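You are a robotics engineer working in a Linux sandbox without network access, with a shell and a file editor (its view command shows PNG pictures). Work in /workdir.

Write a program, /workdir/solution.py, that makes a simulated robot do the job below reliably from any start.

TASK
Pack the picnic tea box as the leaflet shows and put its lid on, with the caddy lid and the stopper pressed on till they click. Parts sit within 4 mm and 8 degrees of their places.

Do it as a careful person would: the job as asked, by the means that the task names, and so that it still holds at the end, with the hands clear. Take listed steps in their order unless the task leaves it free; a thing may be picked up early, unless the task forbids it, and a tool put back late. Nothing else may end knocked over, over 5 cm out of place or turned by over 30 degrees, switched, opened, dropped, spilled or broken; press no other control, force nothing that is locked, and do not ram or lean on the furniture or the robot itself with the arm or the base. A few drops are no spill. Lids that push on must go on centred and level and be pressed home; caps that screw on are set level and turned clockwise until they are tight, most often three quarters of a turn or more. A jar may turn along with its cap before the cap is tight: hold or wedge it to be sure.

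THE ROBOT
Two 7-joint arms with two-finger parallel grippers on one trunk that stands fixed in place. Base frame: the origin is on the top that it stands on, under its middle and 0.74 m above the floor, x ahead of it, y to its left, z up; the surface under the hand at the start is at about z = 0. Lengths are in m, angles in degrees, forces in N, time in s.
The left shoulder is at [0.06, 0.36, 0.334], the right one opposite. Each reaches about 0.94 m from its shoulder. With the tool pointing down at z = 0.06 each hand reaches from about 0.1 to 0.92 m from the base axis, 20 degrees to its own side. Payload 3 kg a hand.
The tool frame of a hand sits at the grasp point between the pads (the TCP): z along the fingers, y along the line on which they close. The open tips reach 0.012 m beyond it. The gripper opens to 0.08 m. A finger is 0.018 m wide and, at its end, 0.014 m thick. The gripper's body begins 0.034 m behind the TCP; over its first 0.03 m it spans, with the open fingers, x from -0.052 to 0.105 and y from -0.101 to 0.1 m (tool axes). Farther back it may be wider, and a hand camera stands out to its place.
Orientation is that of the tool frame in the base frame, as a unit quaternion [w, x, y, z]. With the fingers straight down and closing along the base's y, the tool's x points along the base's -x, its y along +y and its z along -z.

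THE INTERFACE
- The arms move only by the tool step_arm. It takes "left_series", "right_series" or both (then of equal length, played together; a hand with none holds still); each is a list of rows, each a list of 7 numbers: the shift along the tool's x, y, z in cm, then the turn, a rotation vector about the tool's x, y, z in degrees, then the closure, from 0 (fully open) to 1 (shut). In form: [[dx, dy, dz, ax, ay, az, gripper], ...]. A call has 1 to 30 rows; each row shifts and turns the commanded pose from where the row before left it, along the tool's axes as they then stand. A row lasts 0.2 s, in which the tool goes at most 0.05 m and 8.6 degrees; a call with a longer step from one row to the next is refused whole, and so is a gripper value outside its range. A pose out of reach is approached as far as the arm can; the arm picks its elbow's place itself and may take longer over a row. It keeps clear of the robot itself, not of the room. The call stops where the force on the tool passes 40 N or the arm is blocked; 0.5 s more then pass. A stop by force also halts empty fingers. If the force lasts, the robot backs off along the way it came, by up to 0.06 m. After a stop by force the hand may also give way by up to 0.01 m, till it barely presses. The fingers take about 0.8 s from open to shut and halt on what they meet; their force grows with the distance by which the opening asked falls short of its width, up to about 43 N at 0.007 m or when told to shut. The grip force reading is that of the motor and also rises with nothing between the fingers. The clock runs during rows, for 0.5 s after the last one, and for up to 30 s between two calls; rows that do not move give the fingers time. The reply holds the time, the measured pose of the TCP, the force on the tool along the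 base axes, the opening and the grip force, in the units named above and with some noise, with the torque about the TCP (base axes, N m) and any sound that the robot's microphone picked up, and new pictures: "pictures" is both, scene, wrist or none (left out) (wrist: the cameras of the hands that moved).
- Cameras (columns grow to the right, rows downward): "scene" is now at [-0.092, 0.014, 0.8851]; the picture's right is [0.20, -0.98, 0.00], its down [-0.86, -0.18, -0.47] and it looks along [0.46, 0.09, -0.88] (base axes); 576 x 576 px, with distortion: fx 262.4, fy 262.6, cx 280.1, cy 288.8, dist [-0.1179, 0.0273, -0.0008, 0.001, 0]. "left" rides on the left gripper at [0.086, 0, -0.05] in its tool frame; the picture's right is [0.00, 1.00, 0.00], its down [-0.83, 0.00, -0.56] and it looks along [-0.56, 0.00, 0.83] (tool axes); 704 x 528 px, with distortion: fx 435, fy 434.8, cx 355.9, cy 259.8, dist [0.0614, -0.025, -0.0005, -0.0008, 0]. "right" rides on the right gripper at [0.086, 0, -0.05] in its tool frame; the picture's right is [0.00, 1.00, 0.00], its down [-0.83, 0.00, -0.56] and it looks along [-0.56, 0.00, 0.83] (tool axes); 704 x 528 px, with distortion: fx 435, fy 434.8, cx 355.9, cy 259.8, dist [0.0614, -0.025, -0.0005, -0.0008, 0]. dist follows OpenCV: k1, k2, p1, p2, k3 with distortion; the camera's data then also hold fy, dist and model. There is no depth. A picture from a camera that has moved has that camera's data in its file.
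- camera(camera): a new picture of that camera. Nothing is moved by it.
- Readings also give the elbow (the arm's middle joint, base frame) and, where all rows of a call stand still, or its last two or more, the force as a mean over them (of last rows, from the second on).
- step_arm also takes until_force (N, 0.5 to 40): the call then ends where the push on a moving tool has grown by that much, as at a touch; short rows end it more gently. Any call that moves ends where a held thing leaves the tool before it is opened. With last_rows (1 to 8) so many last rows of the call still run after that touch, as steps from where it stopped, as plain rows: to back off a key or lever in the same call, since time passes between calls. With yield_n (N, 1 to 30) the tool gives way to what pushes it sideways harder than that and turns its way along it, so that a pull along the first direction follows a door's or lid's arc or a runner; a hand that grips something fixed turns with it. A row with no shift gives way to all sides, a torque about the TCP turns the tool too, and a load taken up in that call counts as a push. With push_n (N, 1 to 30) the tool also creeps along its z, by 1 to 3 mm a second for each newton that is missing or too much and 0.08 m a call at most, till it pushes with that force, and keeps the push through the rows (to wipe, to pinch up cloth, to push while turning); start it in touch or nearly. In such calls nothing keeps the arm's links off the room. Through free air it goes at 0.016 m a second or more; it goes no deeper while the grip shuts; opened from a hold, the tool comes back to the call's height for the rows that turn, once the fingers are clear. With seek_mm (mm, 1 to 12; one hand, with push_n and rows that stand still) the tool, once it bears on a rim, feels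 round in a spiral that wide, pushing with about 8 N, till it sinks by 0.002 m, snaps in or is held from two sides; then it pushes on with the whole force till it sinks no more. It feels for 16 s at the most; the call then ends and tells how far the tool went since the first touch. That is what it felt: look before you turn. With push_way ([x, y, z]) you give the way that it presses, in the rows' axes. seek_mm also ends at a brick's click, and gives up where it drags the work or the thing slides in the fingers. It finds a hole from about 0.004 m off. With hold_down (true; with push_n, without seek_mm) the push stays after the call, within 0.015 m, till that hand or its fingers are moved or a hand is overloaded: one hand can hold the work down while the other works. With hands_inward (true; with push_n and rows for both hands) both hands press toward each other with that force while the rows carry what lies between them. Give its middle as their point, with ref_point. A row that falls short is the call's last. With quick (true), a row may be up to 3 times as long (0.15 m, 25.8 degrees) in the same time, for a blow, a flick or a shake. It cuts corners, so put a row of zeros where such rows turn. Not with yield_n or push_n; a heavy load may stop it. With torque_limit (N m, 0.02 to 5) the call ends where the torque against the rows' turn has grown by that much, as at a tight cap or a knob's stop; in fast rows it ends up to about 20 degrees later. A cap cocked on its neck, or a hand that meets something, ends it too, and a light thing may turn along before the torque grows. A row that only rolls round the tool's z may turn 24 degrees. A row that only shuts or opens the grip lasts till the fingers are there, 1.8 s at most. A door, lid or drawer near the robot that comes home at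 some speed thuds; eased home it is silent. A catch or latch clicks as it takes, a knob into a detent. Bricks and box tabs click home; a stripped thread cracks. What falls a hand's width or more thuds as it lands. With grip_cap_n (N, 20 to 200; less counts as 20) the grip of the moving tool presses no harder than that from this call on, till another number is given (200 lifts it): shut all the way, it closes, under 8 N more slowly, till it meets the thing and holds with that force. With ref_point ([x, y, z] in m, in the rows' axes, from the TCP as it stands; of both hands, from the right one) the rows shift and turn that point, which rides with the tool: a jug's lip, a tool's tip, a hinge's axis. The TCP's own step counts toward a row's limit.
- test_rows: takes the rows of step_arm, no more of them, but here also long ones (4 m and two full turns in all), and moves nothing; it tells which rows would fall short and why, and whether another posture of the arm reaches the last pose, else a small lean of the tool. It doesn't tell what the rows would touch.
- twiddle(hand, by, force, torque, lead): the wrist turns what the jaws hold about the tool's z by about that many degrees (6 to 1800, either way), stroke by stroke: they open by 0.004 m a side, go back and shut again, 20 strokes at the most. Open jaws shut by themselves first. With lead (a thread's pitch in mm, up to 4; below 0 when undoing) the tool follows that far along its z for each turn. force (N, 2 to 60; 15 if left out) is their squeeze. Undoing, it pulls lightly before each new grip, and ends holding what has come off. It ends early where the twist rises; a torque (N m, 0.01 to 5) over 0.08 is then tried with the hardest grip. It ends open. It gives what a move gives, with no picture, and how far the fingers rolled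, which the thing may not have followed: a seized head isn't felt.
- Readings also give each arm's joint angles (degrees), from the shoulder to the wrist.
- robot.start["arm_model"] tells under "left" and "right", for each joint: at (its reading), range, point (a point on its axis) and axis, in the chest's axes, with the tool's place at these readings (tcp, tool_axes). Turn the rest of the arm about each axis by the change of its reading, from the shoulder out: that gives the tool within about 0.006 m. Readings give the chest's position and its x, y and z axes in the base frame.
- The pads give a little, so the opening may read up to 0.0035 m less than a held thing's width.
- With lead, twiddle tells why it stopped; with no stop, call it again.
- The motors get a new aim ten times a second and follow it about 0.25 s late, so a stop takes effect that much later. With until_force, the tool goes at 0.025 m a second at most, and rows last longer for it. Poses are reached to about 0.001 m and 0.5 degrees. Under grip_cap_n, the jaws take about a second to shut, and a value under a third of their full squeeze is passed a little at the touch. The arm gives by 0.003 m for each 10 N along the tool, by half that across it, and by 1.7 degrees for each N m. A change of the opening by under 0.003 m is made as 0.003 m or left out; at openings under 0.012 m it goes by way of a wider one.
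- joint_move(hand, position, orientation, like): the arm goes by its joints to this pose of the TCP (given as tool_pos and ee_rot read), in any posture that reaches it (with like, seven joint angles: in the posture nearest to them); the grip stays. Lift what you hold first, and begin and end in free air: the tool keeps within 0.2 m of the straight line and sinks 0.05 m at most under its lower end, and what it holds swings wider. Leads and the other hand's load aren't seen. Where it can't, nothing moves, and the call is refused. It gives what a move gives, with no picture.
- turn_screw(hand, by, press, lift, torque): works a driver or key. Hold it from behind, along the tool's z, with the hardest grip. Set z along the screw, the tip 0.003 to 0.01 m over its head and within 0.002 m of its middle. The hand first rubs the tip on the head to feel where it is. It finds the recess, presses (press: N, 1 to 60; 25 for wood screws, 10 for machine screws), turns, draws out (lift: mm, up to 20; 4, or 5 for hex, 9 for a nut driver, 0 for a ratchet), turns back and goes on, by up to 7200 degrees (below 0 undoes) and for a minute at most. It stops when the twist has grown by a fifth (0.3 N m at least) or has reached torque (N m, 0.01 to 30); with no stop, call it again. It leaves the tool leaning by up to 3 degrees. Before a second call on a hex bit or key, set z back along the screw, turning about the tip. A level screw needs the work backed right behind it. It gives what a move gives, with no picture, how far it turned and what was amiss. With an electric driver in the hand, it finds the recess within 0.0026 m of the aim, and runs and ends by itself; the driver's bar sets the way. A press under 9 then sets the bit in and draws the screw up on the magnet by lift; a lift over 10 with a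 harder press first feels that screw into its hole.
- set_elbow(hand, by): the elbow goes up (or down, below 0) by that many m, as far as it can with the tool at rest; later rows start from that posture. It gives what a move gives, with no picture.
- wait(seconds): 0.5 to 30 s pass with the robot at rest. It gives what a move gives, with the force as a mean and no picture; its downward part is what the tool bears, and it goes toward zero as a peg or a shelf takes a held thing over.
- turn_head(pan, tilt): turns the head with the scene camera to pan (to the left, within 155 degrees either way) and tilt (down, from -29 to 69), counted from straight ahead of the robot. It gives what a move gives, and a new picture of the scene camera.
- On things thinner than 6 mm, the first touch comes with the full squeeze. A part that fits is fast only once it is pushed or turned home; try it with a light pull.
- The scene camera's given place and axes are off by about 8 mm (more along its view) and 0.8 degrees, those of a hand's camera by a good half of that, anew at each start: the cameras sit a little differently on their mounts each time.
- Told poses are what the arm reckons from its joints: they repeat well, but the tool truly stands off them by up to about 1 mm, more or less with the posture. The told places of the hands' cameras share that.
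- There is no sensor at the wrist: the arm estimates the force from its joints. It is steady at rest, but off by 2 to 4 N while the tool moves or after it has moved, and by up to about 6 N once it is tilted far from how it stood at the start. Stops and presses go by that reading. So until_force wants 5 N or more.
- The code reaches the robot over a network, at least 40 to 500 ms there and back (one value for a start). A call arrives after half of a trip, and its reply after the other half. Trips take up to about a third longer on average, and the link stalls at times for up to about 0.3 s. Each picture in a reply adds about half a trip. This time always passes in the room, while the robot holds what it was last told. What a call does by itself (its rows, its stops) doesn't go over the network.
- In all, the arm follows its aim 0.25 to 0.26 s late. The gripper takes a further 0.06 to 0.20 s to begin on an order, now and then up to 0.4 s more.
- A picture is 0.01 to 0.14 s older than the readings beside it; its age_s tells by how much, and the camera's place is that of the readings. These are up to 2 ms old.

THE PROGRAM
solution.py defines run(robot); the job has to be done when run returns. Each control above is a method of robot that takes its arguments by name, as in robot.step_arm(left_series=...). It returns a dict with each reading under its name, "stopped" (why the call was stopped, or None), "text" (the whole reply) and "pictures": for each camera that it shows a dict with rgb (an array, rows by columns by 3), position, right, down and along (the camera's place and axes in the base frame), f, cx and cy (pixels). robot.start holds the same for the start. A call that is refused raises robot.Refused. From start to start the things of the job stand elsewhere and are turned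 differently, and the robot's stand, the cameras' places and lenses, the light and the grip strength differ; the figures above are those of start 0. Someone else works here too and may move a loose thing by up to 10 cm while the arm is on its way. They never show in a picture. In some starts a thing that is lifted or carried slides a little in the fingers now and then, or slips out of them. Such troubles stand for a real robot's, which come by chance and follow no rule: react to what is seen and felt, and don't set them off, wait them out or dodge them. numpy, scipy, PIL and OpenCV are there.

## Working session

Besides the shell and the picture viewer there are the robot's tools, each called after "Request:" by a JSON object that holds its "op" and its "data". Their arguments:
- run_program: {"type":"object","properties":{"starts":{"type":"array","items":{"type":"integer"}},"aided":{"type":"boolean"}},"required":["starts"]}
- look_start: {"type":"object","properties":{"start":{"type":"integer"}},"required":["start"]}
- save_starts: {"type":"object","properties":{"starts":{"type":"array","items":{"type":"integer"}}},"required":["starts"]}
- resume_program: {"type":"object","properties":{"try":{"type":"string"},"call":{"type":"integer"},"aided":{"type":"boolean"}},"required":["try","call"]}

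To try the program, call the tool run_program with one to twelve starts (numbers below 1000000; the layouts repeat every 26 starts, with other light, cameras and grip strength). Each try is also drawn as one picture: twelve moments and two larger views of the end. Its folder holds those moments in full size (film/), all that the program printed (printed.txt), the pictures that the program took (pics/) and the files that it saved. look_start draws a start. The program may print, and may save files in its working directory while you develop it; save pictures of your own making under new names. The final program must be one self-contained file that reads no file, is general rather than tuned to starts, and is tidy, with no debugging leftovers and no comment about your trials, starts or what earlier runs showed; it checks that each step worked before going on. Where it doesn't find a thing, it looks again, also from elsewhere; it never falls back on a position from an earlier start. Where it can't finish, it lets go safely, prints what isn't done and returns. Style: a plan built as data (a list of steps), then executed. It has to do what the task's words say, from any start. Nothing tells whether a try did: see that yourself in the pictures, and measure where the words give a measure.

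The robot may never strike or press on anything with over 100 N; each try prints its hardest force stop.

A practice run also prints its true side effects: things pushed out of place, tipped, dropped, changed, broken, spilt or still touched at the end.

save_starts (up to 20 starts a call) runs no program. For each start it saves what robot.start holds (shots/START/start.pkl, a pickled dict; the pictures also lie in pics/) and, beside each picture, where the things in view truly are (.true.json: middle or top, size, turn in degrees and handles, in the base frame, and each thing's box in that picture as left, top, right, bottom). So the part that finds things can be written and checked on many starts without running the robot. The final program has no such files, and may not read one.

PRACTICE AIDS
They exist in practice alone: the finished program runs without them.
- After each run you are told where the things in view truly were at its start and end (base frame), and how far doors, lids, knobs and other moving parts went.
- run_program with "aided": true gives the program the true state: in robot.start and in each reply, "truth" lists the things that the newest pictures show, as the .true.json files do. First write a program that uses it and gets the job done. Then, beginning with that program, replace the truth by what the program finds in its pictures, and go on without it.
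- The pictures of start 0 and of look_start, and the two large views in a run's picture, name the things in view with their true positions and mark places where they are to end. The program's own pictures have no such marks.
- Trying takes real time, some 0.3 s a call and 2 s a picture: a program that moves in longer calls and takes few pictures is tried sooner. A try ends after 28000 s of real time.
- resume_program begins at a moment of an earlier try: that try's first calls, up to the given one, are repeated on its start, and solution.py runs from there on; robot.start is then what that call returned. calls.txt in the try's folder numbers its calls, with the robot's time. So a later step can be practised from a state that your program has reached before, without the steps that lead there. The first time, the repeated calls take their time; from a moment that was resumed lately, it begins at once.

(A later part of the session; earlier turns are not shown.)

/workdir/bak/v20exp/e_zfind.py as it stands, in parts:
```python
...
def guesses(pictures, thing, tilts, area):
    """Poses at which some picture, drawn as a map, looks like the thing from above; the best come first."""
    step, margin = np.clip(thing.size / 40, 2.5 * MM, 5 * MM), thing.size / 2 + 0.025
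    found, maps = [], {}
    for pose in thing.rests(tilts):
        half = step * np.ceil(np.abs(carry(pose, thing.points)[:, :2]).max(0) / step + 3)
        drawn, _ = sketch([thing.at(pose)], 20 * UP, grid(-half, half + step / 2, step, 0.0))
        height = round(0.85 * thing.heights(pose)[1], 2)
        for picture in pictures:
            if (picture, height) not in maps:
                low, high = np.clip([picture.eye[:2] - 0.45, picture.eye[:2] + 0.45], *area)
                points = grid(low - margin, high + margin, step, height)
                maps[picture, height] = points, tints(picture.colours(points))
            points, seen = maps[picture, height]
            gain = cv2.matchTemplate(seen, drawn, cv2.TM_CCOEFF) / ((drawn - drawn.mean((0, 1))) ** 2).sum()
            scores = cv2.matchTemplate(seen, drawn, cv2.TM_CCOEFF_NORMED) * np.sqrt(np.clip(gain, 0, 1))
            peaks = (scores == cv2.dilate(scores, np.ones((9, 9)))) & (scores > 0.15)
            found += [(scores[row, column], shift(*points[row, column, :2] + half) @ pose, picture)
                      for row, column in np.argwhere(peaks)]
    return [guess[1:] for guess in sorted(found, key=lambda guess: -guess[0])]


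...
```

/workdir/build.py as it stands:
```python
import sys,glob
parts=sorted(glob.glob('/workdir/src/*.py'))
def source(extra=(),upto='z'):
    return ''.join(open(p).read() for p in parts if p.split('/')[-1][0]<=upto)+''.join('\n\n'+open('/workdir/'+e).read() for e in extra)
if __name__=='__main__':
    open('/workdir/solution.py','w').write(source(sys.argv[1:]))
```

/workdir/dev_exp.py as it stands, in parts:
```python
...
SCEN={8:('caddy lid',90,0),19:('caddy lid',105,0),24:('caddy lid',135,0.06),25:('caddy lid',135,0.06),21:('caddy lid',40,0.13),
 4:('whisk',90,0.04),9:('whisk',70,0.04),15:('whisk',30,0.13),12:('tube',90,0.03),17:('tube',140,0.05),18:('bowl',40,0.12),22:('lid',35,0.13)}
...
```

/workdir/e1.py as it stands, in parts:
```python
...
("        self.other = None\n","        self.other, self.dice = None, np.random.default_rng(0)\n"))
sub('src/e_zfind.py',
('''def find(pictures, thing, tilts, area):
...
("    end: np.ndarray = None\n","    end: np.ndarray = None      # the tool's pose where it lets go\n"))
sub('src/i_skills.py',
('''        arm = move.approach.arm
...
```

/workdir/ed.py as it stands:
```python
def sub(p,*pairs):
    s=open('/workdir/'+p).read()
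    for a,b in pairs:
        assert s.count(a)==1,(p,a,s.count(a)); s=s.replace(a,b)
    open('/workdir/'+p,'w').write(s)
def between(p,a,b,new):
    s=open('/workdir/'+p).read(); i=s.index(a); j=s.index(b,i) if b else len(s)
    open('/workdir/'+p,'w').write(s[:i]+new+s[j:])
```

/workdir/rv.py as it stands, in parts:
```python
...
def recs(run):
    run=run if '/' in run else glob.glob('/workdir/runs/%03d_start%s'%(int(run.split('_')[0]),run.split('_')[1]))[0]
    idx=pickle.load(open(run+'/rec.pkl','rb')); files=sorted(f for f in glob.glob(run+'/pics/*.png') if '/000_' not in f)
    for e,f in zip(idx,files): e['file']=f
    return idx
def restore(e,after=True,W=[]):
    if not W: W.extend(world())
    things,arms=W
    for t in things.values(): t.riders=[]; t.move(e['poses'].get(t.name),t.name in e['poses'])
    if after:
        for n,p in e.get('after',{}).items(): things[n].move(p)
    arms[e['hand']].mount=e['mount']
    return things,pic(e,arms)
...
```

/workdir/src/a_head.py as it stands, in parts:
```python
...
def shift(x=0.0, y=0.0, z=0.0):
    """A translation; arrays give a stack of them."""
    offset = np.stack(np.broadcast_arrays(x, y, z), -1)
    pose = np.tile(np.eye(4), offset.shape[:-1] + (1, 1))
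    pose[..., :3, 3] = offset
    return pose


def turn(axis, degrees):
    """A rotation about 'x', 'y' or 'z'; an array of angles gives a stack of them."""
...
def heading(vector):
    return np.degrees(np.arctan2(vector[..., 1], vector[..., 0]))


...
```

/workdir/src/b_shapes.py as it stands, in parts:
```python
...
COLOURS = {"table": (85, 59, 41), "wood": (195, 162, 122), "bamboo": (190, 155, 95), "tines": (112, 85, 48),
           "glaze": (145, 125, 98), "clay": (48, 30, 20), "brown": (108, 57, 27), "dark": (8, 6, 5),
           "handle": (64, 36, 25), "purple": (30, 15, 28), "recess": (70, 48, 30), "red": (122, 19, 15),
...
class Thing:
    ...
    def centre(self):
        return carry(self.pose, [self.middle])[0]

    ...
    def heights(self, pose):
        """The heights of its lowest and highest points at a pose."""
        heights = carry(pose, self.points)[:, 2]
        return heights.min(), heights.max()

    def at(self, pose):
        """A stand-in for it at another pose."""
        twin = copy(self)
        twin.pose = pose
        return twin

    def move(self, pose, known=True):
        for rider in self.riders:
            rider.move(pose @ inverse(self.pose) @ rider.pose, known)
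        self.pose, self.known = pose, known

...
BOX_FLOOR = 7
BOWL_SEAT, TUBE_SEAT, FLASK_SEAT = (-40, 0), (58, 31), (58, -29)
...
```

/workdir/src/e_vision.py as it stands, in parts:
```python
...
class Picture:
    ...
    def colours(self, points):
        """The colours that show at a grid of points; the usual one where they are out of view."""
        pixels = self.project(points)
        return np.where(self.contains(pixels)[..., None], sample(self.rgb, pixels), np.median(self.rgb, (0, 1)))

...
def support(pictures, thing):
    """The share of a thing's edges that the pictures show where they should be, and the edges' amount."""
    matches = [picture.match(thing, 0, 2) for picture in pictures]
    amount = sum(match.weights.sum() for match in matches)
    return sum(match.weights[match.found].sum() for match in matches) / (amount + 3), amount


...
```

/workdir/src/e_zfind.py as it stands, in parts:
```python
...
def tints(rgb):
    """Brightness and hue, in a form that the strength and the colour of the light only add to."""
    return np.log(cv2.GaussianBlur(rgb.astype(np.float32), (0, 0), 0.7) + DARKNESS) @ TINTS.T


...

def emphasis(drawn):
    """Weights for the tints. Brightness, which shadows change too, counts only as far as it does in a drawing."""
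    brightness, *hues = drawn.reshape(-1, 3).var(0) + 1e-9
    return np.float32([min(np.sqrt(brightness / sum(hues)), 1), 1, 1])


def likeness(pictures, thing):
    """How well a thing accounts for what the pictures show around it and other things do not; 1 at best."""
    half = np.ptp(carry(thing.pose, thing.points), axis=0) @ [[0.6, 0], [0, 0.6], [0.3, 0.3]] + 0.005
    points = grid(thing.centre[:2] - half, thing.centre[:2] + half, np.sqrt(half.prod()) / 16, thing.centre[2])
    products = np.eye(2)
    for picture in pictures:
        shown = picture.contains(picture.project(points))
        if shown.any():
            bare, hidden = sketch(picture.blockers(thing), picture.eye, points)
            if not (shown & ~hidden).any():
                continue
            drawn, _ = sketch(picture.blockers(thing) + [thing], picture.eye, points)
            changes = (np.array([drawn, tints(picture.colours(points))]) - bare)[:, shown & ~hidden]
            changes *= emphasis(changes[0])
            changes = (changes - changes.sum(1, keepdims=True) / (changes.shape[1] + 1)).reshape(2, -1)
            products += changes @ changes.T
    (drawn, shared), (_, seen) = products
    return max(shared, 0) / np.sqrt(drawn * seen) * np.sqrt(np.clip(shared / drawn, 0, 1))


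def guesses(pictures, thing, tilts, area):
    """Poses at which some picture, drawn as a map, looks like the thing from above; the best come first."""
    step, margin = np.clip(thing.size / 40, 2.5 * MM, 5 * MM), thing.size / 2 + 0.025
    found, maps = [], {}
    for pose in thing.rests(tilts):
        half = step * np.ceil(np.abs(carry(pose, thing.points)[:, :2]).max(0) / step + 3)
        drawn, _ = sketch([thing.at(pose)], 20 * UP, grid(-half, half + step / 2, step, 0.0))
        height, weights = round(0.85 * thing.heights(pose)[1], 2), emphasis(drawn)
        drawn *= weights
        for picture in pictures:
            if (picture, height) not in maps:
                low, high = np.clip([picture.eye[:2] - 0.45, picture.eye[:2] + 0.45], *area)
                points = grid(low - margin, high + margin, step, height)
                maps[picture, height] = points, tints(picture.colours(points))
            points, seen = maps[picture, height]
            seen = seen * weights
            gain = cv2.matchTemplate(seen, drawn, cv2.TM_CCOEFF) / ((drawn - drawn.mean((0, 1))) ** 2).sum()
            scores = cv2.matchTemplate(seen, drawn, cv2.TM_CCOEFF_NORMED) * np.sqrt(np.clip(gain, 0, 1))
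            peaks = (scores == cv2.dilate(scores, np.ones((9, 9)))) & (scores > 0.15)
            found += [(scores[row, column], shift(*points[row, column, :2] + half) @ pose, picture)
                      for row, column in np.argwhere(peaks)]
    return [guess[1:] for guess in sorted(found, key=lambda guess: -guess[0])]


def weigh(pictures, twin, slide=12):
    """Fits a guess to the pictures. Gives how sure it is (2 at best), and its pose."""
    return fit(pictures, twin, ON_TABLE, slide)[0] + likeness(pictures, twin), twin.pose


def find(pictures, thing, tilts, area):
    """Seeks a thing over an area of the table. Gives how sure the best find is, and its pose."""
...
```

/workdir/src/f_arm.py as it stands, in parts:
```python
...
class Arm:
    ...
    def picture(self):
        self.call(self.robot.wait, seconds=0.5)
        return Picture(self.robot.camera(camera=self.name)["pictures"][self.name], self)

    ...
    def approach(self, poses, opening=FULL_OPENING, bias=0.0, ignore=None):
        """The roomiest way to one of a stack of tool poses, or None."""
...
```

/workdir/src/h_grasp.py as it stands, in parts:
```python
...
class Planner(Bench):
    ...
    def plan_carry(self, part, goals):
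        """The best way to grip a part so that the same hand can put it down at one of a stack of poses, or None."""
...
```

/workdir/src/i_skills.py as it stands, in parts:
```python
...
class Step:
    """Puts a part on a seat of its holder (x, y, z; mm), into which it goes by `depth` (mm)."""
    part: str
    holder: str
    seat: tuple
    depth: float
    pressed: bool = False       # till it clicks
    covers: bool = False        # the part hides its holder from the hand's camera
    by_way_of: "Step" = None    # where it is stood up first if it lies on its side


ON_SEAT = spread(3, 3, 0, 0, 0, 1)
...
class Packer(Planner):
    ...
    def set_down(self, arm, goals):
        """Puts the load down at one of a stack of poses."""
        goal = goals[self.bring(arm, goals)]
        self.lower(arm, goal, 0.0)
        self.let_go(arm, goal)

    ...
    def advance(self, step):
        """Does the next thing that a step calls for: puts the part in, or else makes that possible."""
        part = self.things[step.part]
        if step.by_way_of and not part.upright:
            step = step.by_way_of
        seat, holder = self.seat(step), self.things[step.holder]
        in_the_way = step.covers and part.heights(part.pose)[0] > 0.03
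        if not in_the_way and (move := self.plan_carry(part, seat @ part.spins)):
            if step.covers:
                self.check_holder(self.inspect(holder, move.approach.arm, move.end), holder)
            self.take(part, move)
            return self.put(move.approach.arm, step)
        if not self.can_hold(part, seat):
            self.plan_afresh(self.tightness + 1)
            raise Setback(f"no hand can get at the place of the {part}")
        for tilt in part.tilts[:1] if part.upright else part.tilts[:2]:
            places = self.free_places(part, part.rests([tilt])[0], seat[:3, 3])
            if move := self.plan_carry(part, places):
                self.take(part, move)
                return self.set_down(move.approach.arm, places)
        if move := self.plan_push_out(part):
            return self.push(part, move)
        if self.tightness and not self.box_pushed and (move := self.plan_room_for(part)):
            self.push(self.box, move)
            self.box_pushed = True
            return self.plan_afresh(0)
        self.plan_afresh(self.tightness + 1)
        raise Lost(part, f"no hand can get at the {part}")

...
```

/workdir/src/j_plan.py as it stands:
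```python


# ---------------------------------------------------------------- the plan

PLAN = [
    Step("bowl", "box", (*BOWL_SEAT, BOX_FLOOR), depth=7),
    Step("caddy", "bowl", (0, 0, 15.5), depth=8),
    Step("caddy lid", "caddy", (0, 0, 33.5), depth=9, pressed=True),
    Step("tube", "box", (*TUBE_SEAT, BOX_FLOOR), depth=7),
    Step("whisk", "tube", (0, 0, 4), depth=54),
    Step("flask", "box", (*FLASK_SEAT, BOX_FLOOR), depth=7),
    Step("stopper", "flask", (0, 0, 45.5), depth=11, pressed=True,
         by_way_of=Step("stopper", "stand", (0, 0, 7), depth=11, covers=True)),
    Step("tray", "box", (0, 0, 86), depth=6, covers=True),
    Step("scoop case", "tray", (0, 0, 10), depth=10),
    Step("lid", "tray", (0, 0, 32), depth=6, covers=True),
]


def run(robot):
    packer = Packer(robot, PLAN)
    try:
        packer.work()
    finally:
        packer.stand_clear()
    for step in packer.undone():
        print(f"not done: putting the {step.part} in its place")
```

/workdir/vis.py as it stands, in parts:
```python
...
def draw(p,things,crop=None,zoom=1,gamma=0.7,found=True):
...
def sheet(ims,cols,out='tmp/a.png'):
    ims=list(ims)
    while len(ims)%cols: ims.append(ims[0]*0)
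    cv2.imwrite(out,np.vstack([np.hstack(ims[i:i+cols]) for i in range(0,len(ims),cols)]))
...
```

```bash
cd /workdir && cp bak/v19/e_vision.py bak/v19/e_zfind.py src/ && python - <<'E'
from ed import *
sub('src/b_shapes.py',('"brown": (108, 57, 27), "dark"','"brown": (125, 68, 33), "dark"'))
sub('src/e_zfind.py',('''def likeness(pictures, thing):''','''def emphasis(drawn):
    """Weights for the tints. Brightness, which shadows change too, counts only as far as it varies in a drawing."""
    brightness, *hues = drawn.reshape(-1, 3).var(0) + 1e-9
    return np.float32([min(np.sqrt(brightness / sum(hues)), 1), 1, 1])


def likeness(pictures, thing):'''),
('''            changes = (np.array([drawn, tints(picture.colours(points))]) - bare)[:, shown & ~hidden]
''','''            changes = (np.array([drawn, tints(picture.colours(points))]) - bare)[:, shown & ~hidden]
            changes *= emphasis(drawn - bare)
'''),
('''        height = round(0.85 * thing.heights(pose)[1], 2)
''','''        height, weights = round(0.85 * thing.heights(pose)[1], 2), emphasis(drawn)
        drawn *= weights
'''),
('''            points, seen = maps[picture, height]
''','''            points, seen = maps[picture, height]
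            seen = seen * weights
'''))
sub('src/i_skills.py',
('''    by_way_of: "Step" = None    # where it is stood up first if it lies on its side
''','''    by_way_of: "Step" = None    # where it is stood up first if it lies on its side
    ends_alike: bool = False    # which end is its top shows only when it stands
'''),
('''        if not in_the_way and (move := self.plan_carry(part, seat @ part.spins)):
''','''        doubtful = step.ends_alike and not part.upright
        if not (in_the_way or doubtful) and (move := self.plan_carry(part, seat @ part.spins)):
'''),
('''                return self.set_down(move.approach.arm, places)
''','''                self.set_down(move.approach.arm, places)
                return part.move(part.pose, known=not (doubtful and part.upright))
'''))
sub('src/j_plan.py',('''    Step("tube", "box", (*TUBE_SEAT, BOX_FLOOR), depth=7),
''','''    Step("tube", "box", (*TUBE_SEAT, BOX_FLOOR), depth=7, ends_alike=True),
'''))
E
cat dev_exp.py; cat simall; diff bak/v19/b_shapes.py src/b_shapes.py
```

```text
BOXES={0: [0.32, 0.133], 1: [0.365, -0.058], 2: [0.349, 0.092], 3: [0.228, -0.071], 4: [0.447, 0.101], 5: [0.327, -0.163], 6: [0.426, 0.109], 7: [0.381, -0.231], 8: [0.283, 0.209], 9: [0.375, -0.066], 10: [0.42, -0.119], 11: [0.361, -0.127], 12: [0.437, 0.128], 13: [0.425, -0.178], 14: [0.347, -0.191], 15: [0.344, -0.123], 16: [0.19, 0.153], 17: [0.421, 0.184], 18: [0.288, 0.093], 19: [0.401, -0.104], 20: [0.376, 0.014], 21: [0.342, -0.189], 22: [0.351, 0.194], 23: [0.436, -0.175], 24: [0.387, 0.159], 25: [0.467, 0.013]}

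SCEN={8:('caddy lid',90,0),19:('caddy lid',105,0),24:('caddy lid',135,0.06),25:('caddy lid',135,0.06),21:('caddy lid',40,0.13),
 4:('whisk',90,0.04),9:('whisk',70,0.04),15:('whisk',30,0.13),12:('tube',90,0.03),17:('tube',140,0.05),18:('bowl',40,0.12),22:('lid',35,0.13)}
NEED={'caddy lid':('bowl','caddy','caddy lid'),'whisk':('tube','whisk'),'tube':('tube',),'bowl':('bowl',),'lid':('tray','lid')}
def tumble(p,name,tilt,h):
    part=p.things[name]
    for k,dz in enumerate((0,0,0.02,0.04,0.06)):
        p.plan_afresh(k>0); places=shift(z=h+dz)@p.free_places(part,part.rests([tilt])[0],np.array([0.4,-0.3]))
        if move:=p.plan_carry(part,places): break
        if move:=p.plan_carry(part,places:=places@turn('z',90)): break
    else:
        far=p.free_places(part,part.rests([0])[0],np.array([0.45,-0.3])); p.take(part,m:=p.plan_carry(part,far)); p.set_down(m.approach.arm,far); raise Setback('moved first')
    arm=move.approach.arm; p.take(part,move); L('TUMBLE',name,tilt,h+dz)
    if h+dz: goal=places[p.bring(arm,places)]; arm.glide(goal@inverse(arm.hold)); p.let_go(arm,goal)
    else: p.set_down(arm,places)
    with suppress(Setback):
        for pose in (None,arm.pose@turn('z',90)): p.inspect(part,arm,pose); L('LIES',STATE['truth'].get(name))
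    p.note(Lost(part,'tumbled'))
def _run(robot):
    c=[t['centre'][:2] for t in robot.start['truth'] if t['name']=='picnic tea box'][0]
    name,tilt,h=SCEN[min(BOXES,key=lambda i:np.hypot(*np.subtract(BOXES[i],c)))]
    p=Packer(robot,[s for s in PLAN if s.part in NEED[name]]); p.survey()
    for _ in range(4):
        try:
            p.free_hands()
            if not p.things[name].known: p.find_again(p.things[name])
            tumble(p,name,tilt,h); break
        except Setback as s: p.note(s)
    global TRIES; TRIES=7; p.work(); print(name,tilt,h,'undone',[s.part for s in p.undone()])
#!/bin/bash
# simall 'opts' layouts...
o=$1; shift; export OMP_NUM_THREADS=1; cd /workdir
printf "%s\n" "$@" | xargs -P2 -I{} python t_sim.py $o {} 2>&1 | sed -e 's/BLOCK joint <right hand fell short> BLOCK joint <right hand fell short>//g' | sort -n
7c7
<            "glaze": (145, 125, 98), "clay": (48, 30, 20), "brown": (62, 24, 11), "dark": (8, 6, 5),
---
>            "glaze": (145, 125, 98), "clay": (48, 30, 20), "brown": (125, 68, 33), "dark": (8, 6, 5),
```

```bash
cd /workdir && python - <<'E'
from ed import *
between('dev_exp.py','SCEN={','NEED=','''SCEN={k:('tube',90,0.03) for k in range(26)}; SCEN.update({k:('tube',30,0.13) for k in (2,3,9)})
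''')
sub('dev_exp.py',("'tube':('tube',)","'tube':('tube','whisk')"),("TRIES=7","TRIES=10"))
E
head -c 1200 dev_exp.py | tail -c 600; python build.py dev_truth.py dev_log.py dev_exp.py
```

```text
0.13) for k in (2,3,9)})
NEED={'caddy lid':('bowl','caddy','caddy lid'),'whisk':('tube','whisk'),'tube':('tube','whisk'),'bowl':('bowl',),'lid':('tray','lid')}
def tumble(p,name,tilt,h):
    part=p.things[name]
    for k,dz in enumerate((0,0,0.02,0.04,0.06)):
        p.plan_afresh(k>0); places=shift(z=h+dz)@p.free_places(part,part.rests([tilt])[0],np.array([0.4,-0.3]))
        if move:=p.plan_carry(part,places): break
        if move:=p.plan_carry(part,places:=places@turn('z',90)): break
    else:
        far=p.free_places(part,part.rests([0])[0],np.array([0.45,-0.3])); p.take(part,m:=p.plan_c
```

Request:
{"op": "run_program", "data": {"starts": [52,53,54,55,56,57,61,64], "aided": true}}

```text
start 52: the program ran to its end; ended at 372 s after 163 calls; force stops 0; side effects: none; picture: runs/021_start52/film.png
truly, at the start (base frame, m): picnic tea box middle [0.32, 0.133, 0.046], turned 106.0 degrees; picnic tea bowl middle [0.306, -0.082, 0.029], turned 32.0 degrees; red tea caddy middle [0.179, -0.15, 0.022], turned 147.0 degrees; brown whisk tube middle [0.427, -0.174, 0.029], turned 147.0 degrees; picnic whisk middle [0.198, -0.02, 0.037], turned 169.0 degrees; blue sweet flask middle [0.166, -0.241, 0.028], turned -4.0 degrees; inner tea tray middle [0.558, 0.387, 0.019], turned 8.0 degrees; tea scoop case middle [0.497, -0.035, 0.008], turned 80.0 degrees; tea box lid middle [0.248, 0.423, 0.017], turned 60.0 degrees; red caddy lid middle [0.546, -0.277, 0.009], turned -68.0 degrees; straw stopper middle [0.238, -0.358, 0.009], turned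 -152.0 degrees; tea box leaflet middle [0.65, 0.059, 0.133], turned -90.0 degrees
truly, at the end (base frame, m): picnic tea box middle [0.32, 0.133, 0.046], turned 106.0 degrees; picnic tea bowl middle [0.306, -0.082, 0.029], turned 32.0 degrees; red tea caddy middle [0.179, -0.15, 0.022], turned 147.0 degrees; brown whisk tube middle [0.274, 0.18, 0.036], turned -159.0 degrees; picnic whisk middle [0.274, 0.179, 0.048], turned 139.0 degrees; blue sweet flask middle [0.166, -0.241, 0.028], turned -4.0 degrees; inner tea tray middle [0.558, 0.387, 0.019], turned 8.0 degrees; tea scoop case middle [0.497, -0.035, 0.008], turned 80.0 degrees; tea box lid middle [0.248, 0.423, 0.017], turned 60.0 degrees; straw stopper middle [0.238, -0.358, 0.009], turned -152.0 degrees; tea box leaflet middle [0.65, 0.059, 0.133], turned -90.0 degrees
tumbled
tube 90 0.03 undone []

start 53: the program ran to its end; ended at 849 s after 378 calls; force stops 0; side effects: none; picture: runs/021_start53/film.png
truly, at the start (base frame, m): picnic tea box middle [0.365, -0.058, 0.046], turned -95.0 degrees; picnic tea bowl middle [0.197, -0.183, 0.029], turned -77.0 degrees; red tea caddy middle [0.29, -0.611, 0.022], turned 149.0 degrees; brown whisk tube middle [0.344, -0.345, 0.029], turned 96.0 degrees; picnic whisk middle [0.485, -0.031, 0.037], turned 177.0 degrees; blue sweet flask middle [0.34, -0.266, 0.028], turned 137.0 degrees; inner tea tray middle [0.417, 0.194, 0.019], turned 35.0 degrees; tea scoop case middle [0.513, -0.441, 0.008], turned -77.0 degrees; tea box lid middle [0.13, 0.177, 0.017], turned 24.0 degrees; red caddy lid middle [0.356, -0.431, 0.009], turned -2.0 degrees; straw stopper middle [0.526, -0.227, 0.009], turned -41.0 degrees; tea box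 leaflet middle [0.678, -0.177, 0.133], turned -92.0 degrees
truly, at the end (base frame, m): picnic tea box middle [0.365, -0.058, 0.046], turned -95.0 degrees; picnic tea bowl middle [0.197, -0.183, 0.029], turned -77.0 degrees; brown whisk tube middle [0.392, -0.119, 0.036], turned 113.0 degrees; picnic whisk middle [0.392, -0.119, 0.048], turned 132.0 degrees; blue sweet flask middle [0.34, -0.266, 0.028], turned 137.0 degrees; inner tea tray middle [0.417, 0.194, 0.019], turned 35.0 degrees; tea scoop case middle [0.513, -0.441, 0.008], turned -77.0 degrees; tea box lid middle [0.13, 0.177, 0.017], turned 24.0 degrees; red caddy lid middle [0.356, -0.431, 0.009], turned -2.0 degrees; straw stopper middle [0.526, -0.227, 0.009], turned -41.0 degrees; tea box leaflet middle [0.678, -0.177, 0.133], turned -92.0 degrees
tumbled
the tube is nowhere to be seen
the tube is nowhere to be seen
the tube is nowhere to be seen
the tube is nowhere to be seen
tube 90 0.03 undone []

start 54: the program ran to its end; ended at 444 s after 180 calls; force stops 0; side effects: none; picture: runs/021_start54/film.png
truly, at the start (base frame, m): picnic tea box middle [0.349, 0.092, 0.046], turned -89.0 degrees; picnic tea bowl middle [0.08, 0.14, 0.029], turned 176.0 degrees; red tea caddy middle [0.474, -0.209, 0.022], turned 102.0 degrees; brown whisk tube middle [0.219, 0.151, 0.029], turned 123.0 degrees; picnic whisk middle [0.525, -0.124, 0.037], turned 94.0 degrees; blue sweet flask middle [0.225, -0.061, 0.028], turned 171.0 degrees; inner tea tray middle [0.595, 0.483, 0.019], turned 26.0 degrees; tea scoop case middle [0.386, -0.119, 0.008], turned 108.0 degrees; tea box lid middle [0.261, 0.388, 0.017], turned -8.0 degrees; red caddy lid middle [0.336, -0.318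, 0.009], turned 10.0 degrees; straw stopper middle [0.496, 0.086, 0.009], turned -156.0 degrees; tea box leaflet middle [0.638, 0.122, 0.133], turned -91.0 degrees
truly, at the end (base frame, m): picnic tea box middle [0.349, 0.091, 0.046], turned -88.0 degrees; picnic tea bowl middle [0.08, 0.14, 0.029], turned 176.0 degrees; red tea caddy middle [0.474, -0.209, 0.022], turned 102.0 degrees; brown whisk tube middle [0.382, 0.035, 0.036], turned -133.0 degrees; picnic whisk middle [0.381, 0.035, 0.048], turned 141.0 degrees; blue sweet flask middle [0.225, -0.061, 0.028], turned 171.0 degrees; inner tea tray middle [0.595, 0.483, 0.019], turned 26.0 degrees; tea scoop case middle [0.386, -0.119, 0.008], turned 108.0 degrees; tea box lid middle [0.261, 0.388, 0.017], turned -8.0 degrees; red caddy lid middle [0.336, -0.318, 0.009], turned 10.0 degrees; straw stopper middle [0.496, 0.086, 0.009], turned -156.0 degrees; tea box leaflet middle [0.638, 0.122, 0.133], turned -91.0 degrees
tumbled
tube 30 0.13 undone []

start 55: the program ran to its end; ended at 370 s after 177 calls; force stops 0; side effects: none; picture: runs/021_start55/film.png
truly, at the start (base frame, m): picnic tea box middle [0.228, -0.072, 0.046], turned 171.0 degrees; picnic tea bowl middle [0.42, -0.262, 0.029], turned -66.0 degrees; red tea caddy middle [0.48, -0.547, 0.022], turned 57.0 degrees; brown whisk tube middle [0.23, -0.282, 0.029], turned 52.0 degrees; picnic whisk middle [0.497, -0.05, 0.037], turned 173.0 degrees; blue sweet flask middle [0.232, -0.187, 0.028], turned 82.0 degrees; inner tea tray middle [0.531, 0.17, 0.019], turned 173.0 degrees; tea scoop case middle [0.256, -0.44, 0.008], turned 179.0 degrees; tea box lid middle [0.182, 0.207, 0.017], turned -170.0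 degrees; straw stopper middle [0.504, -0.145, 0.009], turned -46.0 degrees; tea box leaflet middle [0.659, -0.161, 0.133], turned -90.0 degrees
truly, at the end (base frame, m): picnic tea box middle [0.228, -0.072, 0.046], turned 171.0 degrees; picnic tea bowl middle [0.42, -0.262, 0.029], turned -66.0 degrees; red tea caddy middle [0.48, -0.547, 0.022], turned 57.0 degrees; brown whisk tube middle [0.165, -0.093, 0.036], turned -95.0 degrees; picnic whisk middle [0.165, -0.094, 0.048], turned 104.0 degrees; blue sweet flask middle [0.232, -0.187, 0.028], turned 82.0 degrees; inner tea tray middle [0.531, 0.17, 0.019], turned 173.0 degrees; tea scoop case middle [0.256, -0.44, 0.008], turned 179.0 degrees; tea box lid middle [0.182, 0.207, 0.017], turned -170.0 degrees
tumbled
the tube slipped out of the fingers
tube 30 0.13 undone []

start 56: the program ran to its end; ended at 500 s after 199 calls; force stops 0; side effects: none; picture: runs/021_start56/film.png
truly, at the start (base frame, m): picnic tea box middle [0.447, 0.101, 0.046], turned 65.0 degrees; picnic tea bowl middle [0.221, -0.055, 0.029], turned -19.0 degrees; red tea caddy middle [0.275, 0.118, 0.022], turned 117.0 degrees; brown whisk tube middle [0.092, -0.138, 0.029], turned -15.0 degrees; picnic whisk middle [0.269, -0.361, 0.037], turned 154.0 degrees; blue sweet flask middle [0.202, -0.249, 0.028], turned 174.0 degrees; inner tea tray middle [0.555, 0.438, 0.019], turned 81.0 degrees; tea scoop case middle [0.449, -0.166, 0.008], turned 93.0 degrees; tea box lid middle [0.256, 0.367, 0.017], turned -170.0 degrees; red caddy lid middle [0.309, -0.202, 0.009], turned 17.0 degrees; straw stopper middle [0.324, -0.058, 0.009], turned 4.0 degrees; tea box leaflet middle [0.689, 0.05,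 0.133], turned -90.0 degrees
truly, at the end (base frame, m): picnic tea box middle [0.447, 0.101, 0.046], turned 65.0 degrees; picnic tea bowl middle [0.221, -0.055, 0.029], turned -19.0 degrees; red tea caddy middle [0.275, 0.118, 0.022], turned 117.0 degrees; brown whisk tube middle [0.444, 0.165, 0.036], turned -90.0 degrees; picnic whisk middle [0.443, 0.166, 0.048], turned 144.0 degrees; blue sweet flask middle [0.202, -0.249, 0.028], turned 174.0 degrees; inner tea tray middle [0.555, 0.438, 0.019], turned 81.0 degrees; tea scoop case middle [0.449, -0.166, 0.008], turned 93.0 degrees; tea box lid middle [0.256, 0.367, 0.017], turned -170.0 degrees; red caddy lid middle [0.309, -0.202, 0.009], turned 17.0 degrees; straw stopper middle [0.324, -0.058, 0.009], turned 4.0 degrees; tea box leaflet middle [0.689, 0.05, 0.133], turned -90.0 degrees
tumbled
the tube is not where it was
tube 90 0.03 undone []

start 57: the program ran to its end; ended at 513 s after 230 calls; force stops 0; side effects: none; picture: runs/021_start57/film.png
truly, at the start (base frame, m): picnic tea box middle [0.327, -0.163, 0.046], turned -1.0 degrees; picnic tea bowl middle [0.266, -0.325, 0.029], turned 67.0 degrees; red tea caddy middle [0.48, -0.365, 0.022], turned -16.0 degrees; brown whisk tube middle [0.505, -0.201, 0.029], turned 152.0 degrees; blue sweet flask middle [0.396, -0.381, 0.028], turned -61.0 degrees; inner tea tray middle [0.486, 0.05, 0.019], turned -104.0 degrees; tea scoop case middle [0.482, -0.496, 0.008], turned 100.0 degrees; tea box lid middle [0.208, 0.084, 0.017], turned 75.0 degrees; red caddy lid middle [0.279, -0.637, 0.009], turned -127.0 degrees; straw stopper middle [0.39, -0.664, 0.009], turned -159.0 degrees; tea box leaflet middle [0.669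, -0.301, 0.133], turned -90.0 degrees
truly, at the end (base frame, m): picnic tea box middle [0.327, -0.163, 0.046], turned -1.0 degrees; picnic tea bowl middle [0.266, -0.325, 0.029], turned 67.0 degrees; red tea caddy middle [0.48, -0.365, 0.022], turned -16.0 degrees; brown whisk tube middle [0.384, -0.132, 0.036], turned 73.0 degrees; picnic whisk middle [0.385, -0.131, 0.048], turned -71.0 degrees; blue sweet flask middle [0.396, -0.381, 0.028], turned -61.0 degrees; inner tea tray middle [0.486, 0.05, 0.019], turned -104.0 degrees; tea scoop case middle [0.482, -0.496, 0.008], turned 100.0 degrees; tea box lid middle [0.208, 0.084, 0.017], turned 75.0 degrees; straw stopper middle [0.39, -0.664, 0.009], turned -159.0 degrees; tea box leaflet middle [0.669, -0.301, 0.133], turned -90.0 degrees
tumbled
tube 90 0.03 undone []

start 61: the program ran to its end; ended at 543 s after 236 calls; force stops 0; side effects: none; picture: runs/021_start61/film.png
truly, at the start (base frame, m): picnic tea box middle [0.375, -0.066, 0.046], turned 175.0 degrees; picnic tea bowl middle [0.276, -0.239, 0.029], turned 16.0 degrees; red tea caddy middle [0.462, -0.195, 0.022], turned -67.0 degrees; brown whisk tube middle [0.532, -0.09, 0.029], turned 173.0 degrees; picnic whisk middle [0.288, -0.466, 0.037], turned -3.0 degrees; blue sweet flask middle [0.432, -0.454, 0.028], turned 6.0 degrees; inner tea tray middle [0.514, 0.217, 0.019], turned 50.0 degrees; tea scoop case middle [0.536, -0.367, 0.008], turned 106.0 degrees; tea box lid middle [0.186, 0.179, 0.017], turned 159.0 degrees; red caddy lid middle [0.312, -0.355, 0.009], turned -73.0 degrees; straw stopper middle [0.407, -0.547, 0.009], turned -33.0 degrees; tea box leaflet middle [0.689, -0.15, 0.133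], turned -90.0 degrees
truly, at the end (base frame, m): picnic tea box middle [0.375, -0.066, 0.046], turned 175.0 degrees; picnic tea bowl middle [0.276, -0.239, 0.029], turned 16.0 degrees; red tea caddy middle [0.462, -0.195, 0.022], turned -67.0 degrees; brown whisk tube middle [0.315, -0.092, 0.036], turned -66.0 degrees; picnic whisk middle [0.315, -0.092, 0.048], turned 68.0 degrees; blue sweet flask middle [0.432, -0.454, 0.028], turned 6.0 degrees; inner tea tray middle [0.514, 0.217, 0.019], turned 50.0 degrees; tea scoop case middle [0.536, -0.367, 0.008], turned 106.0 degrees; tea box lid middle [0.186, 0.179, 0.017], turned 159.0 degrees; red caddy lid middle [0.312, -0.355, 0.009], turned -73.0 degrees; straw stopper middle [0.407, -0.547, 0.009], turned -33.0 degrees; tea box leaflet middle [0.689, -0.15, 0.133], turned -90.0 degrees
tumbled
tube 30 0.13 undone []

start 64: the program ran to its end; ended at 463 s after 217 calls; force stops 0; side effects: none; picture: runs/021_start64/film.png
truly, at the start (base frame, m): picnic tea box middle [0.437, 0.128, 0.046], turned 179.0 degrees; picnic tea bowl middle [0.223, -0.079, 0.029], turned 121.0 degrees; red tea caddy middle [0.427, -0.153, 0.022], turned -138.0 degrees; brown whisk tube middle [0.546, -0.016, 0.029], turned 178.0 degrees; picnic whisk middle [0.347, -0.203, 0.037], turned -4.0 degrees; blue sweet flask middle [0.3, -0.329, 0.028], turned -104.0 degrees; inner tea tray middle [0.413, 0.332, 0.019], turned -170.0 degrees; tea scoop case middle [0.396, -0.006, 0.008], turned 160.0 degrees; tea box lid middle [0.155, 0.145, 0.017], turned -73.0 degrees; red caddy lid middle [0.376, -0.282, 0.009], turned 12.0 degrees; straw stopper middle [0.426, -0.428, 0.009], turned -38.0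 degrees; tea box leaflet middle [0.689, -0.05, 0.133], turned -90.0 degrees
truly, at the end (base frame, m): picnic tea box middle [0.437, 0.128, 0.046], turned 179.0 degrees; picnic tea bowl middle [0.223, -0.079, 0.029], turned 121.0 degrees; red tea caddy middle [0.427, -0.153, 0.022], turned -138.0 degrees; brown whisk tube middle [0.379, 0.098, 0.036], turned 73.0 degrees; picnic whisk middle [0.379, 0.098, 0.048], turned 39.0 degrees; blue sweet flask middle [0.3, -0.329, 0.028], turned -104.0 degrees; inner tea tray middle [0.413, 0.332, 0.019], turned -170.0 degrees; tea scoop case middle [0.396, -0.006, 0.008], turned 160.0 degrees; tea box lid middle [0.155, 0.145, 0.017], turned -73.0 degrees; red caddy lid middle [0.376, -0.282, 0.009], turned 12.0 degrees; straw stopper middle [0.426, -0.428, 0.009], turned -38.0 degrees; tea box leaflet middle [0.689, -0.05, 0.133], turned -90.0 degrees
tumbled
the tube slipped out of the fingers
tube 90 0.03 undone []
```

```bash
cd /workdir && for s in 52 53 54 55 56 57 61 64; do echo "== $s"; sed -n '/TUMBLE/,$p' runs/021_start$s/log.txt | grep -E "LIES|accept tube|SETBACK|refit tube|still tube|plan tube [rl]" | sed -e 's/  */ /g' -e "s/LIES.*centre': \(.*\), 'size.*'tilt': \([0-9]*\).*/LIES \1 \2/" -e 's/ accept tube/A/; s/ refit tube/R/; s/ still tube/S/; s/ plan tube \(.\)[a-z]* lean \([0-9]*\) to \([0-9]*\).*/P\1 \2>\3/; s/mv \[[^]]*\]//; s/tilt //' | uniq | tr '\n' ';' | cut -c1-1900; echo; done
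```

```text
== 52
LIES [0.497, -0.355, 0.02] 90;!!! SETBACK Lost('tumbled');A 1.50 err [-0.3 0.1 0.2] 90.0/90;A 1.54 err [-0.7 0.5 0.2] 90.0/90;Pr 52>38;R True 0.79/23  err [-0.8 0.5 0.2] 90.0/90;S True 0.63/17;A 1.76 err [-0.9 -0.7 0.2] 0.0/0;A 1.64 err [-0.4 0. 0.2] 0.0/0;Pr 0>0;R True 0.83/66  err [-0.9 0.3 0.2] 0.0/0;S True 0.86/61;R True 0.74/81  err [-0.4 -0.4 0.2] 0.0/0;R True 0.77/77  err [-0.7 -0.3 0.2] 0.0/0;

== 53
LIES [0.413, 0.423, 0.02] 90;!!! SETBACK Lost('tumbled');A 1.12 err [ 46.4 -406.7 9.2] 0.0/90;A 0.85 err [ 46.6 -438.8 9.2] 0.0/90;A 0.65 err [ 46.4 -439.3 9.2] 0.0/90;A 0.66 err [ 47.8 -440.3 9.2] 0.0/90;!!! SETBACK Setback('the tube is nowhere to be seen');A 0.99 err [ -79.7 -241.1 9.2] 0.0/90;A 0.90 err [ -84.5 -233.8 9.2] 180.0/90;A 0.68 err [ 47.8 -443. 9.2] 0.0/90;A 0.68 err [ 47.6 -441.8 9.2] 0.0/90;!!! SETBACK Setback('the tube is nowhere to be seen');A 1.07 err [ 45.8 -434.8 9.2] 0.0/90;A 0.85 err [ 45.6 -442.4 9.2] 0.0/90;A 0.69 err [ 47.7 -441.1 9.2] 0.0/90;A 0.65 err [ 47.2 -438.9 9.2] 0.0/90;!!! SETBACK Setback('the tube is nowhere to be seen');A 1.10 err [ 8.7 -61.9 9.2] 0.0/90;A 0.76 err [ 9.1 -14.4 0.2] 90.0/90;A 0.77 err [ 41.2 -466.8 9.2] 0.0/90;A 0.68 err [ 47. -439.7 9.2] 0.0/90;!!! SETBACK Setback('the tube is nowhere to be seen');A 1.09 err [ 0.1 -0.6 0.2] 90.0/90;A 1.10 err [ 0.1 -0.7 0.2] 90.0/90;Pl 24>66;R True 0.60/93  err [-0.3 0.8 0.2] 90.0/90;S True 0.29/86;A 1.77 err [-0.4 0.3 0.2] 0.0/0;A 1.50 err [0.4 0.3 0.2] 0.0/0;Pl 0>0;R True 0.80/67  err [0.5 0. 0.2] 0.0/0;S True 0.71/62;R True 0.85/83  err [ 0.4 -0.5 0.2] 0.0/0;R True 0.79/78  err [-0.3 -0.1 0.2] 0.0/0;

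== 54
LIES [0.577, -0.296, 0.02] 90;!!! SETBACK Lost('tumbled');A 0.82 err [ 49. -155.5 9.2] 0.0/90;A 0.98 err [0.4 2.2 0.2] 90.0/90;A 1.25 err [ 0.3 -1. 0.2] 90.0/90;Pr 24>66;R True 0.77/93  err [0.2 0.3 0.2] 90.0/90;S True 0.44/83;A 1.71 err [-0.5 0.6 0.2] 0.0/0;A 1.58 err [-0.2 -0.2 0.2] 0.0/0;Pl 0>0;R True 0.86/67  err [-0.4 -0.4 0.2] 0.0/0;S True 0.79/66;R True 0.88/84  err [ 0.1 -0. 0.2] 0.0/0;R True 0.89/79  err [ 0.3 -0.2 0.2] 0.0/0;

== 55
LIES [0.403, 0.406, 0.029] 0;!!! SETBACK Lost('tumbled');A 1.73 err [-1.3 1. 0.2] 0.0/0;A 1.67 err [0. 0.2 0.2] 0.0/0;Pl 0>0;R True 0.85/67  err [-0.5 -0.5 0.2] 0.0/0;S True 0.86/61;!!! SETBACK Lost('the tube slipped out of the fingers');A 1.26 err [-1. 0.1 0.2] 90.0/90;A 1.26 err [ 0.5 -0.9 0.2] 90.0/90;Pl 24>66;R True 0.77/94  err [ 0.7 -0.3 0.2] 90.0/90;S True 0.41/83;A 1.81 err [-1.5 -0.3 0.2] 0.0/0;A 1.60 err [-0.3 -0.1 0.2] 0.0/0;Pl 0>0;R True 0.81/67  err [-0.6 -0.2 0.2] 0.0/0;S True 0.81/61;R True 0.88/83  err [0.1 0.5 0.2] 0.0/0;R True 0.81/80  err [0.1 0.2 0.2] 0.0/0;

== 56
LIES [0.527, -0.322, 0.02] 90;!!! SETBACK Lost('tumbled');A 1.05 err [-0.1 -0.3 0.2] 90.0/90;A 1.17 err [-1.2 -0.7 0.2] 90.0/90;Pl 24>66;R True 0.84/23  err [-0.1 0.3 0.2] 90.0/90;S True 0.46/84;A 1.74 err [-1.2 -0.6 0.2] 0.0/0;A 1.64 err [-0.3 -0.4 0.2] 0.0/0;Pr 0>0;R True 0.82/66  err [-0.3 -0. 0.2] 0.0/0;S False 0.00/61;R False 0.00/66  err [-95.3 -22. 0.2] 0.0/0;!!! SETBACK Lost('the tube is not where it was');A 1.67 err [-1.9 -1. 0.2] 0.0/0;A 1.67 err [-0.7 -0.7 0.2] 0.0/0;Pr 0>0;R True 0.85/66  err [-0.1 -0.3 0.2] 0.0/0;S True 0.83/61;R True 0.87/82  err [-0.3 0.1 0.2] 0.0/0;R True 0.80/80  err [-0.2 0.6 0.2] 0.0/0;

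== 57
LIES [0.512, 0.305, 0.02] 90;!!! SETBACK Lost('tumbled');A 1.23 err [-1.5 0.9 0.2] 90.0/90;A 1.16 err [-0. 1.4 0.2] 90.0/90;Pr 24>66;R True 0.54/89  err [ 0.8 -0.8 0.2] 90.0/90;S True 0.20/84;A 1.48 err [0.3 0.1 0.2] 180.0/180;A 1.43 err [ 0.7 -0.4 0.2] 180.0/180;Pr 38>52;R True 0.77/38  err [-1.9 0.8 0.2] 180.0/180;S True 0.54/50;Pl 24>66;R True 0.72/92  err [-0.7 -0.1 0.2] 90.0/90;S True 0.65/83;A 1.80 err [-0.9 1.1 0.2] 0.0/0;A 1.76 err [-0.4 0.3 0.2] 0.0/0;Pl 0>0;R True 0.89/67  err [-0.2 0.4 0.2] 0.0/0;S True 0.88/65;R True 0.81/65  err [ 0.3 -0.1 0.2] 0.0/0;R True 0.82/83  err [ 0.1 -0.1 0.2] 0.0/0;

== 61
LIES [0.472, -0.6, 0.02] 90;!!! SETBACK Lost('tumbled');A 1.56 err [ 1.2 -0.6 0.2] 90.0/90;A 1.53 err [0.4 0.7 0.2] 90.0/90;Pr 30>60;R True 0.58/87  err [-0.3 -1.1 0.2] 90.0/90;S True 0.29/84;A 1.33 err [ 0.3 -0.3 0.2] 180.0/180;A 1.35 err [ 1.3 -0.8 0.2] 180.0/180;Pr 38>52;R True 0.75/34  err [ 1.1 -1.1 0.2] 180.0/180;S True 0.22/38;Pr 24>66;R True 0.68/92  err [-0.4 -0.9 0.2] 90.0/90;S True 0.20/83;A 1.71 err [-0.6 0.8 0.2] 0.0/0;A 1.63 err [-0.4 0.4 0.2] 0.0/0;Pl 0>0;R True 0.84/68  err [-0.5 -0.1 0.2] 0.0/0;S True 0.82/64;R True 0.85/66  err [1.4 0.2 0.2] 0.0/0;R True 0.90/88  err [1. 0.1 0.2] 0.0/0;

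== 64
LIES [0.565, -0.475, 0.02] 90;!!! SETBACK Lost('tumbled');A 1.29 err [0.3 0.4 0.2] 90.0/90;A 1.09 err [-1.7 -0.1 0.2] 90.0/90;Pr 24>66;R True 0.53/93  err [-1.2 -0.2 0.2] 90.0/90;S True 0.37/83;A 1.36 err [-0.5 -0.2 0.2] 180.0/180;A 1.43 err [-1.6 0.4 0.2] 180.0/180;Pl 38>52;R True 0.71/38  err [ 0.2 -2.6 0.2] 180.0/180;S True 0.28/43;!!! SETBACK Lost('the tube slipped out of the fingers');A 1.08 err [38. 19.9 9.2] 0.0/90;A 1.08 err [-0.4 0.3 0.2] 90.0/90;Pr 24>66;R True 0.75/93  err [-0.6 0.4 0.2] 90.0/90;S True 0.34/91;A 1.79 err [-1.4 0.4 0.2] 0.0/0;A 1.68 err [0. 0.1 0.2] 0.0/0;Pr 0>0;R True 0.85/68  err [-0.5 -0.1 0.2] 0.0/0;S True 0.74/68;R True 0.85/88  err [ 0.2 -1.2 0.2] 0.0/0;R True 0.81/83  err [ 0.5 -0.7 0.2] 0.0/0;
```

```bash
cd /workdir && sed -n '/TUMBLE/,$p' runs/021_start53/log.txt | grep -E "picture|accept" | head -14; cat > t_tube5.py <<'E'
from rv import *
R=recs('21_53'); N={e['n']:e for e in R}
ns=[int(a) for a in sys.argv[1:]]
things,p=restore(N[ns[0]],False); arms=restore.__defaults__[1][1]; t=things['tube']
ims=[]
for n in ns:
    things,p=restore(N[n],False)
    true=[t.at(shift(0.413,0.423,0.0202)@turn('z',y)@turn('y',90)@shift(z=-0.029)) for y in range(0,180,15)]
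    best=max((weigh([p],x,6) for x in true),key=itemgetter(0)); print(n,'true',best[0],support([p],t.at(best[1])),heading(best[1][:3,2]))
    G=guesses([p],t,t.tilts,np.array([[0,-0.6],[0.74,0.6]]))
    print([k for k,(P,_) in enumerate(G) if np.linalg.norm(t.at(P).centre[:2]-[0.413,0.423])<0.015][:5],len(G))
    s,P=find([p],t,t.tilts,np.array([[0,-0.6],[0.74,0.6]])); print(s,t.at(P).centre)
    ims.append(draw(p,[t.at(best[1]),t.at(P)]))
sheet(ims,2)
E
```

```text
76 picture l
79 picture l
82 picture l
   accept tube 1.12 err [  46.4 -406.7    9.2] tilt 0.0/90
85 picture l
   accept tube 0.85 err [  46.6 -438.8    9.2] tilt 0.0/90
93 picture r
96 picture r
104 picture l
107 picture l
   accept tube 0.65 err [  46.4 -439.3    9.2] tilt 0.0/90
110 picture l
113 picture l
122 picture r
```

```bash
cd /workdir && OMP_NUM_THREADS=1 python t_tube5.py 76 82 104 110
```

```text
76 true 1.168509283667602 (np.float64(0.8309863381274362), np.float64(33.4342805694713)) 27.16111748867628
[33, 34, 37, 38, 64] 164
0.590746747834139 [0.5  0.3  0.02]
82 true 1.1233597569016067 (np.float64(0.8159994227850765), np.float64(28.718372145027637)) 27.128155765825223
[176, 177, 194, 195] 396
1.1169660590249901 [0.46 0.02 0.03]
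104 true 1.0495828878220963 (np.float64(0.7681729951184291), np.float64(28.45250627216003)) 27.7527581324131
[116, 117, 159, 160] 407
1.0201106092831294 [0.42 0.41 0.02]
110 true 0.8854898711361862 (np.float64(0.6423155543420467), np.float64(79.88270739842768)) 25.45838985811193
[36, 37, 40, 41, 44] 290
0.9060553244827454 [0.43 0.41 0.02]
```

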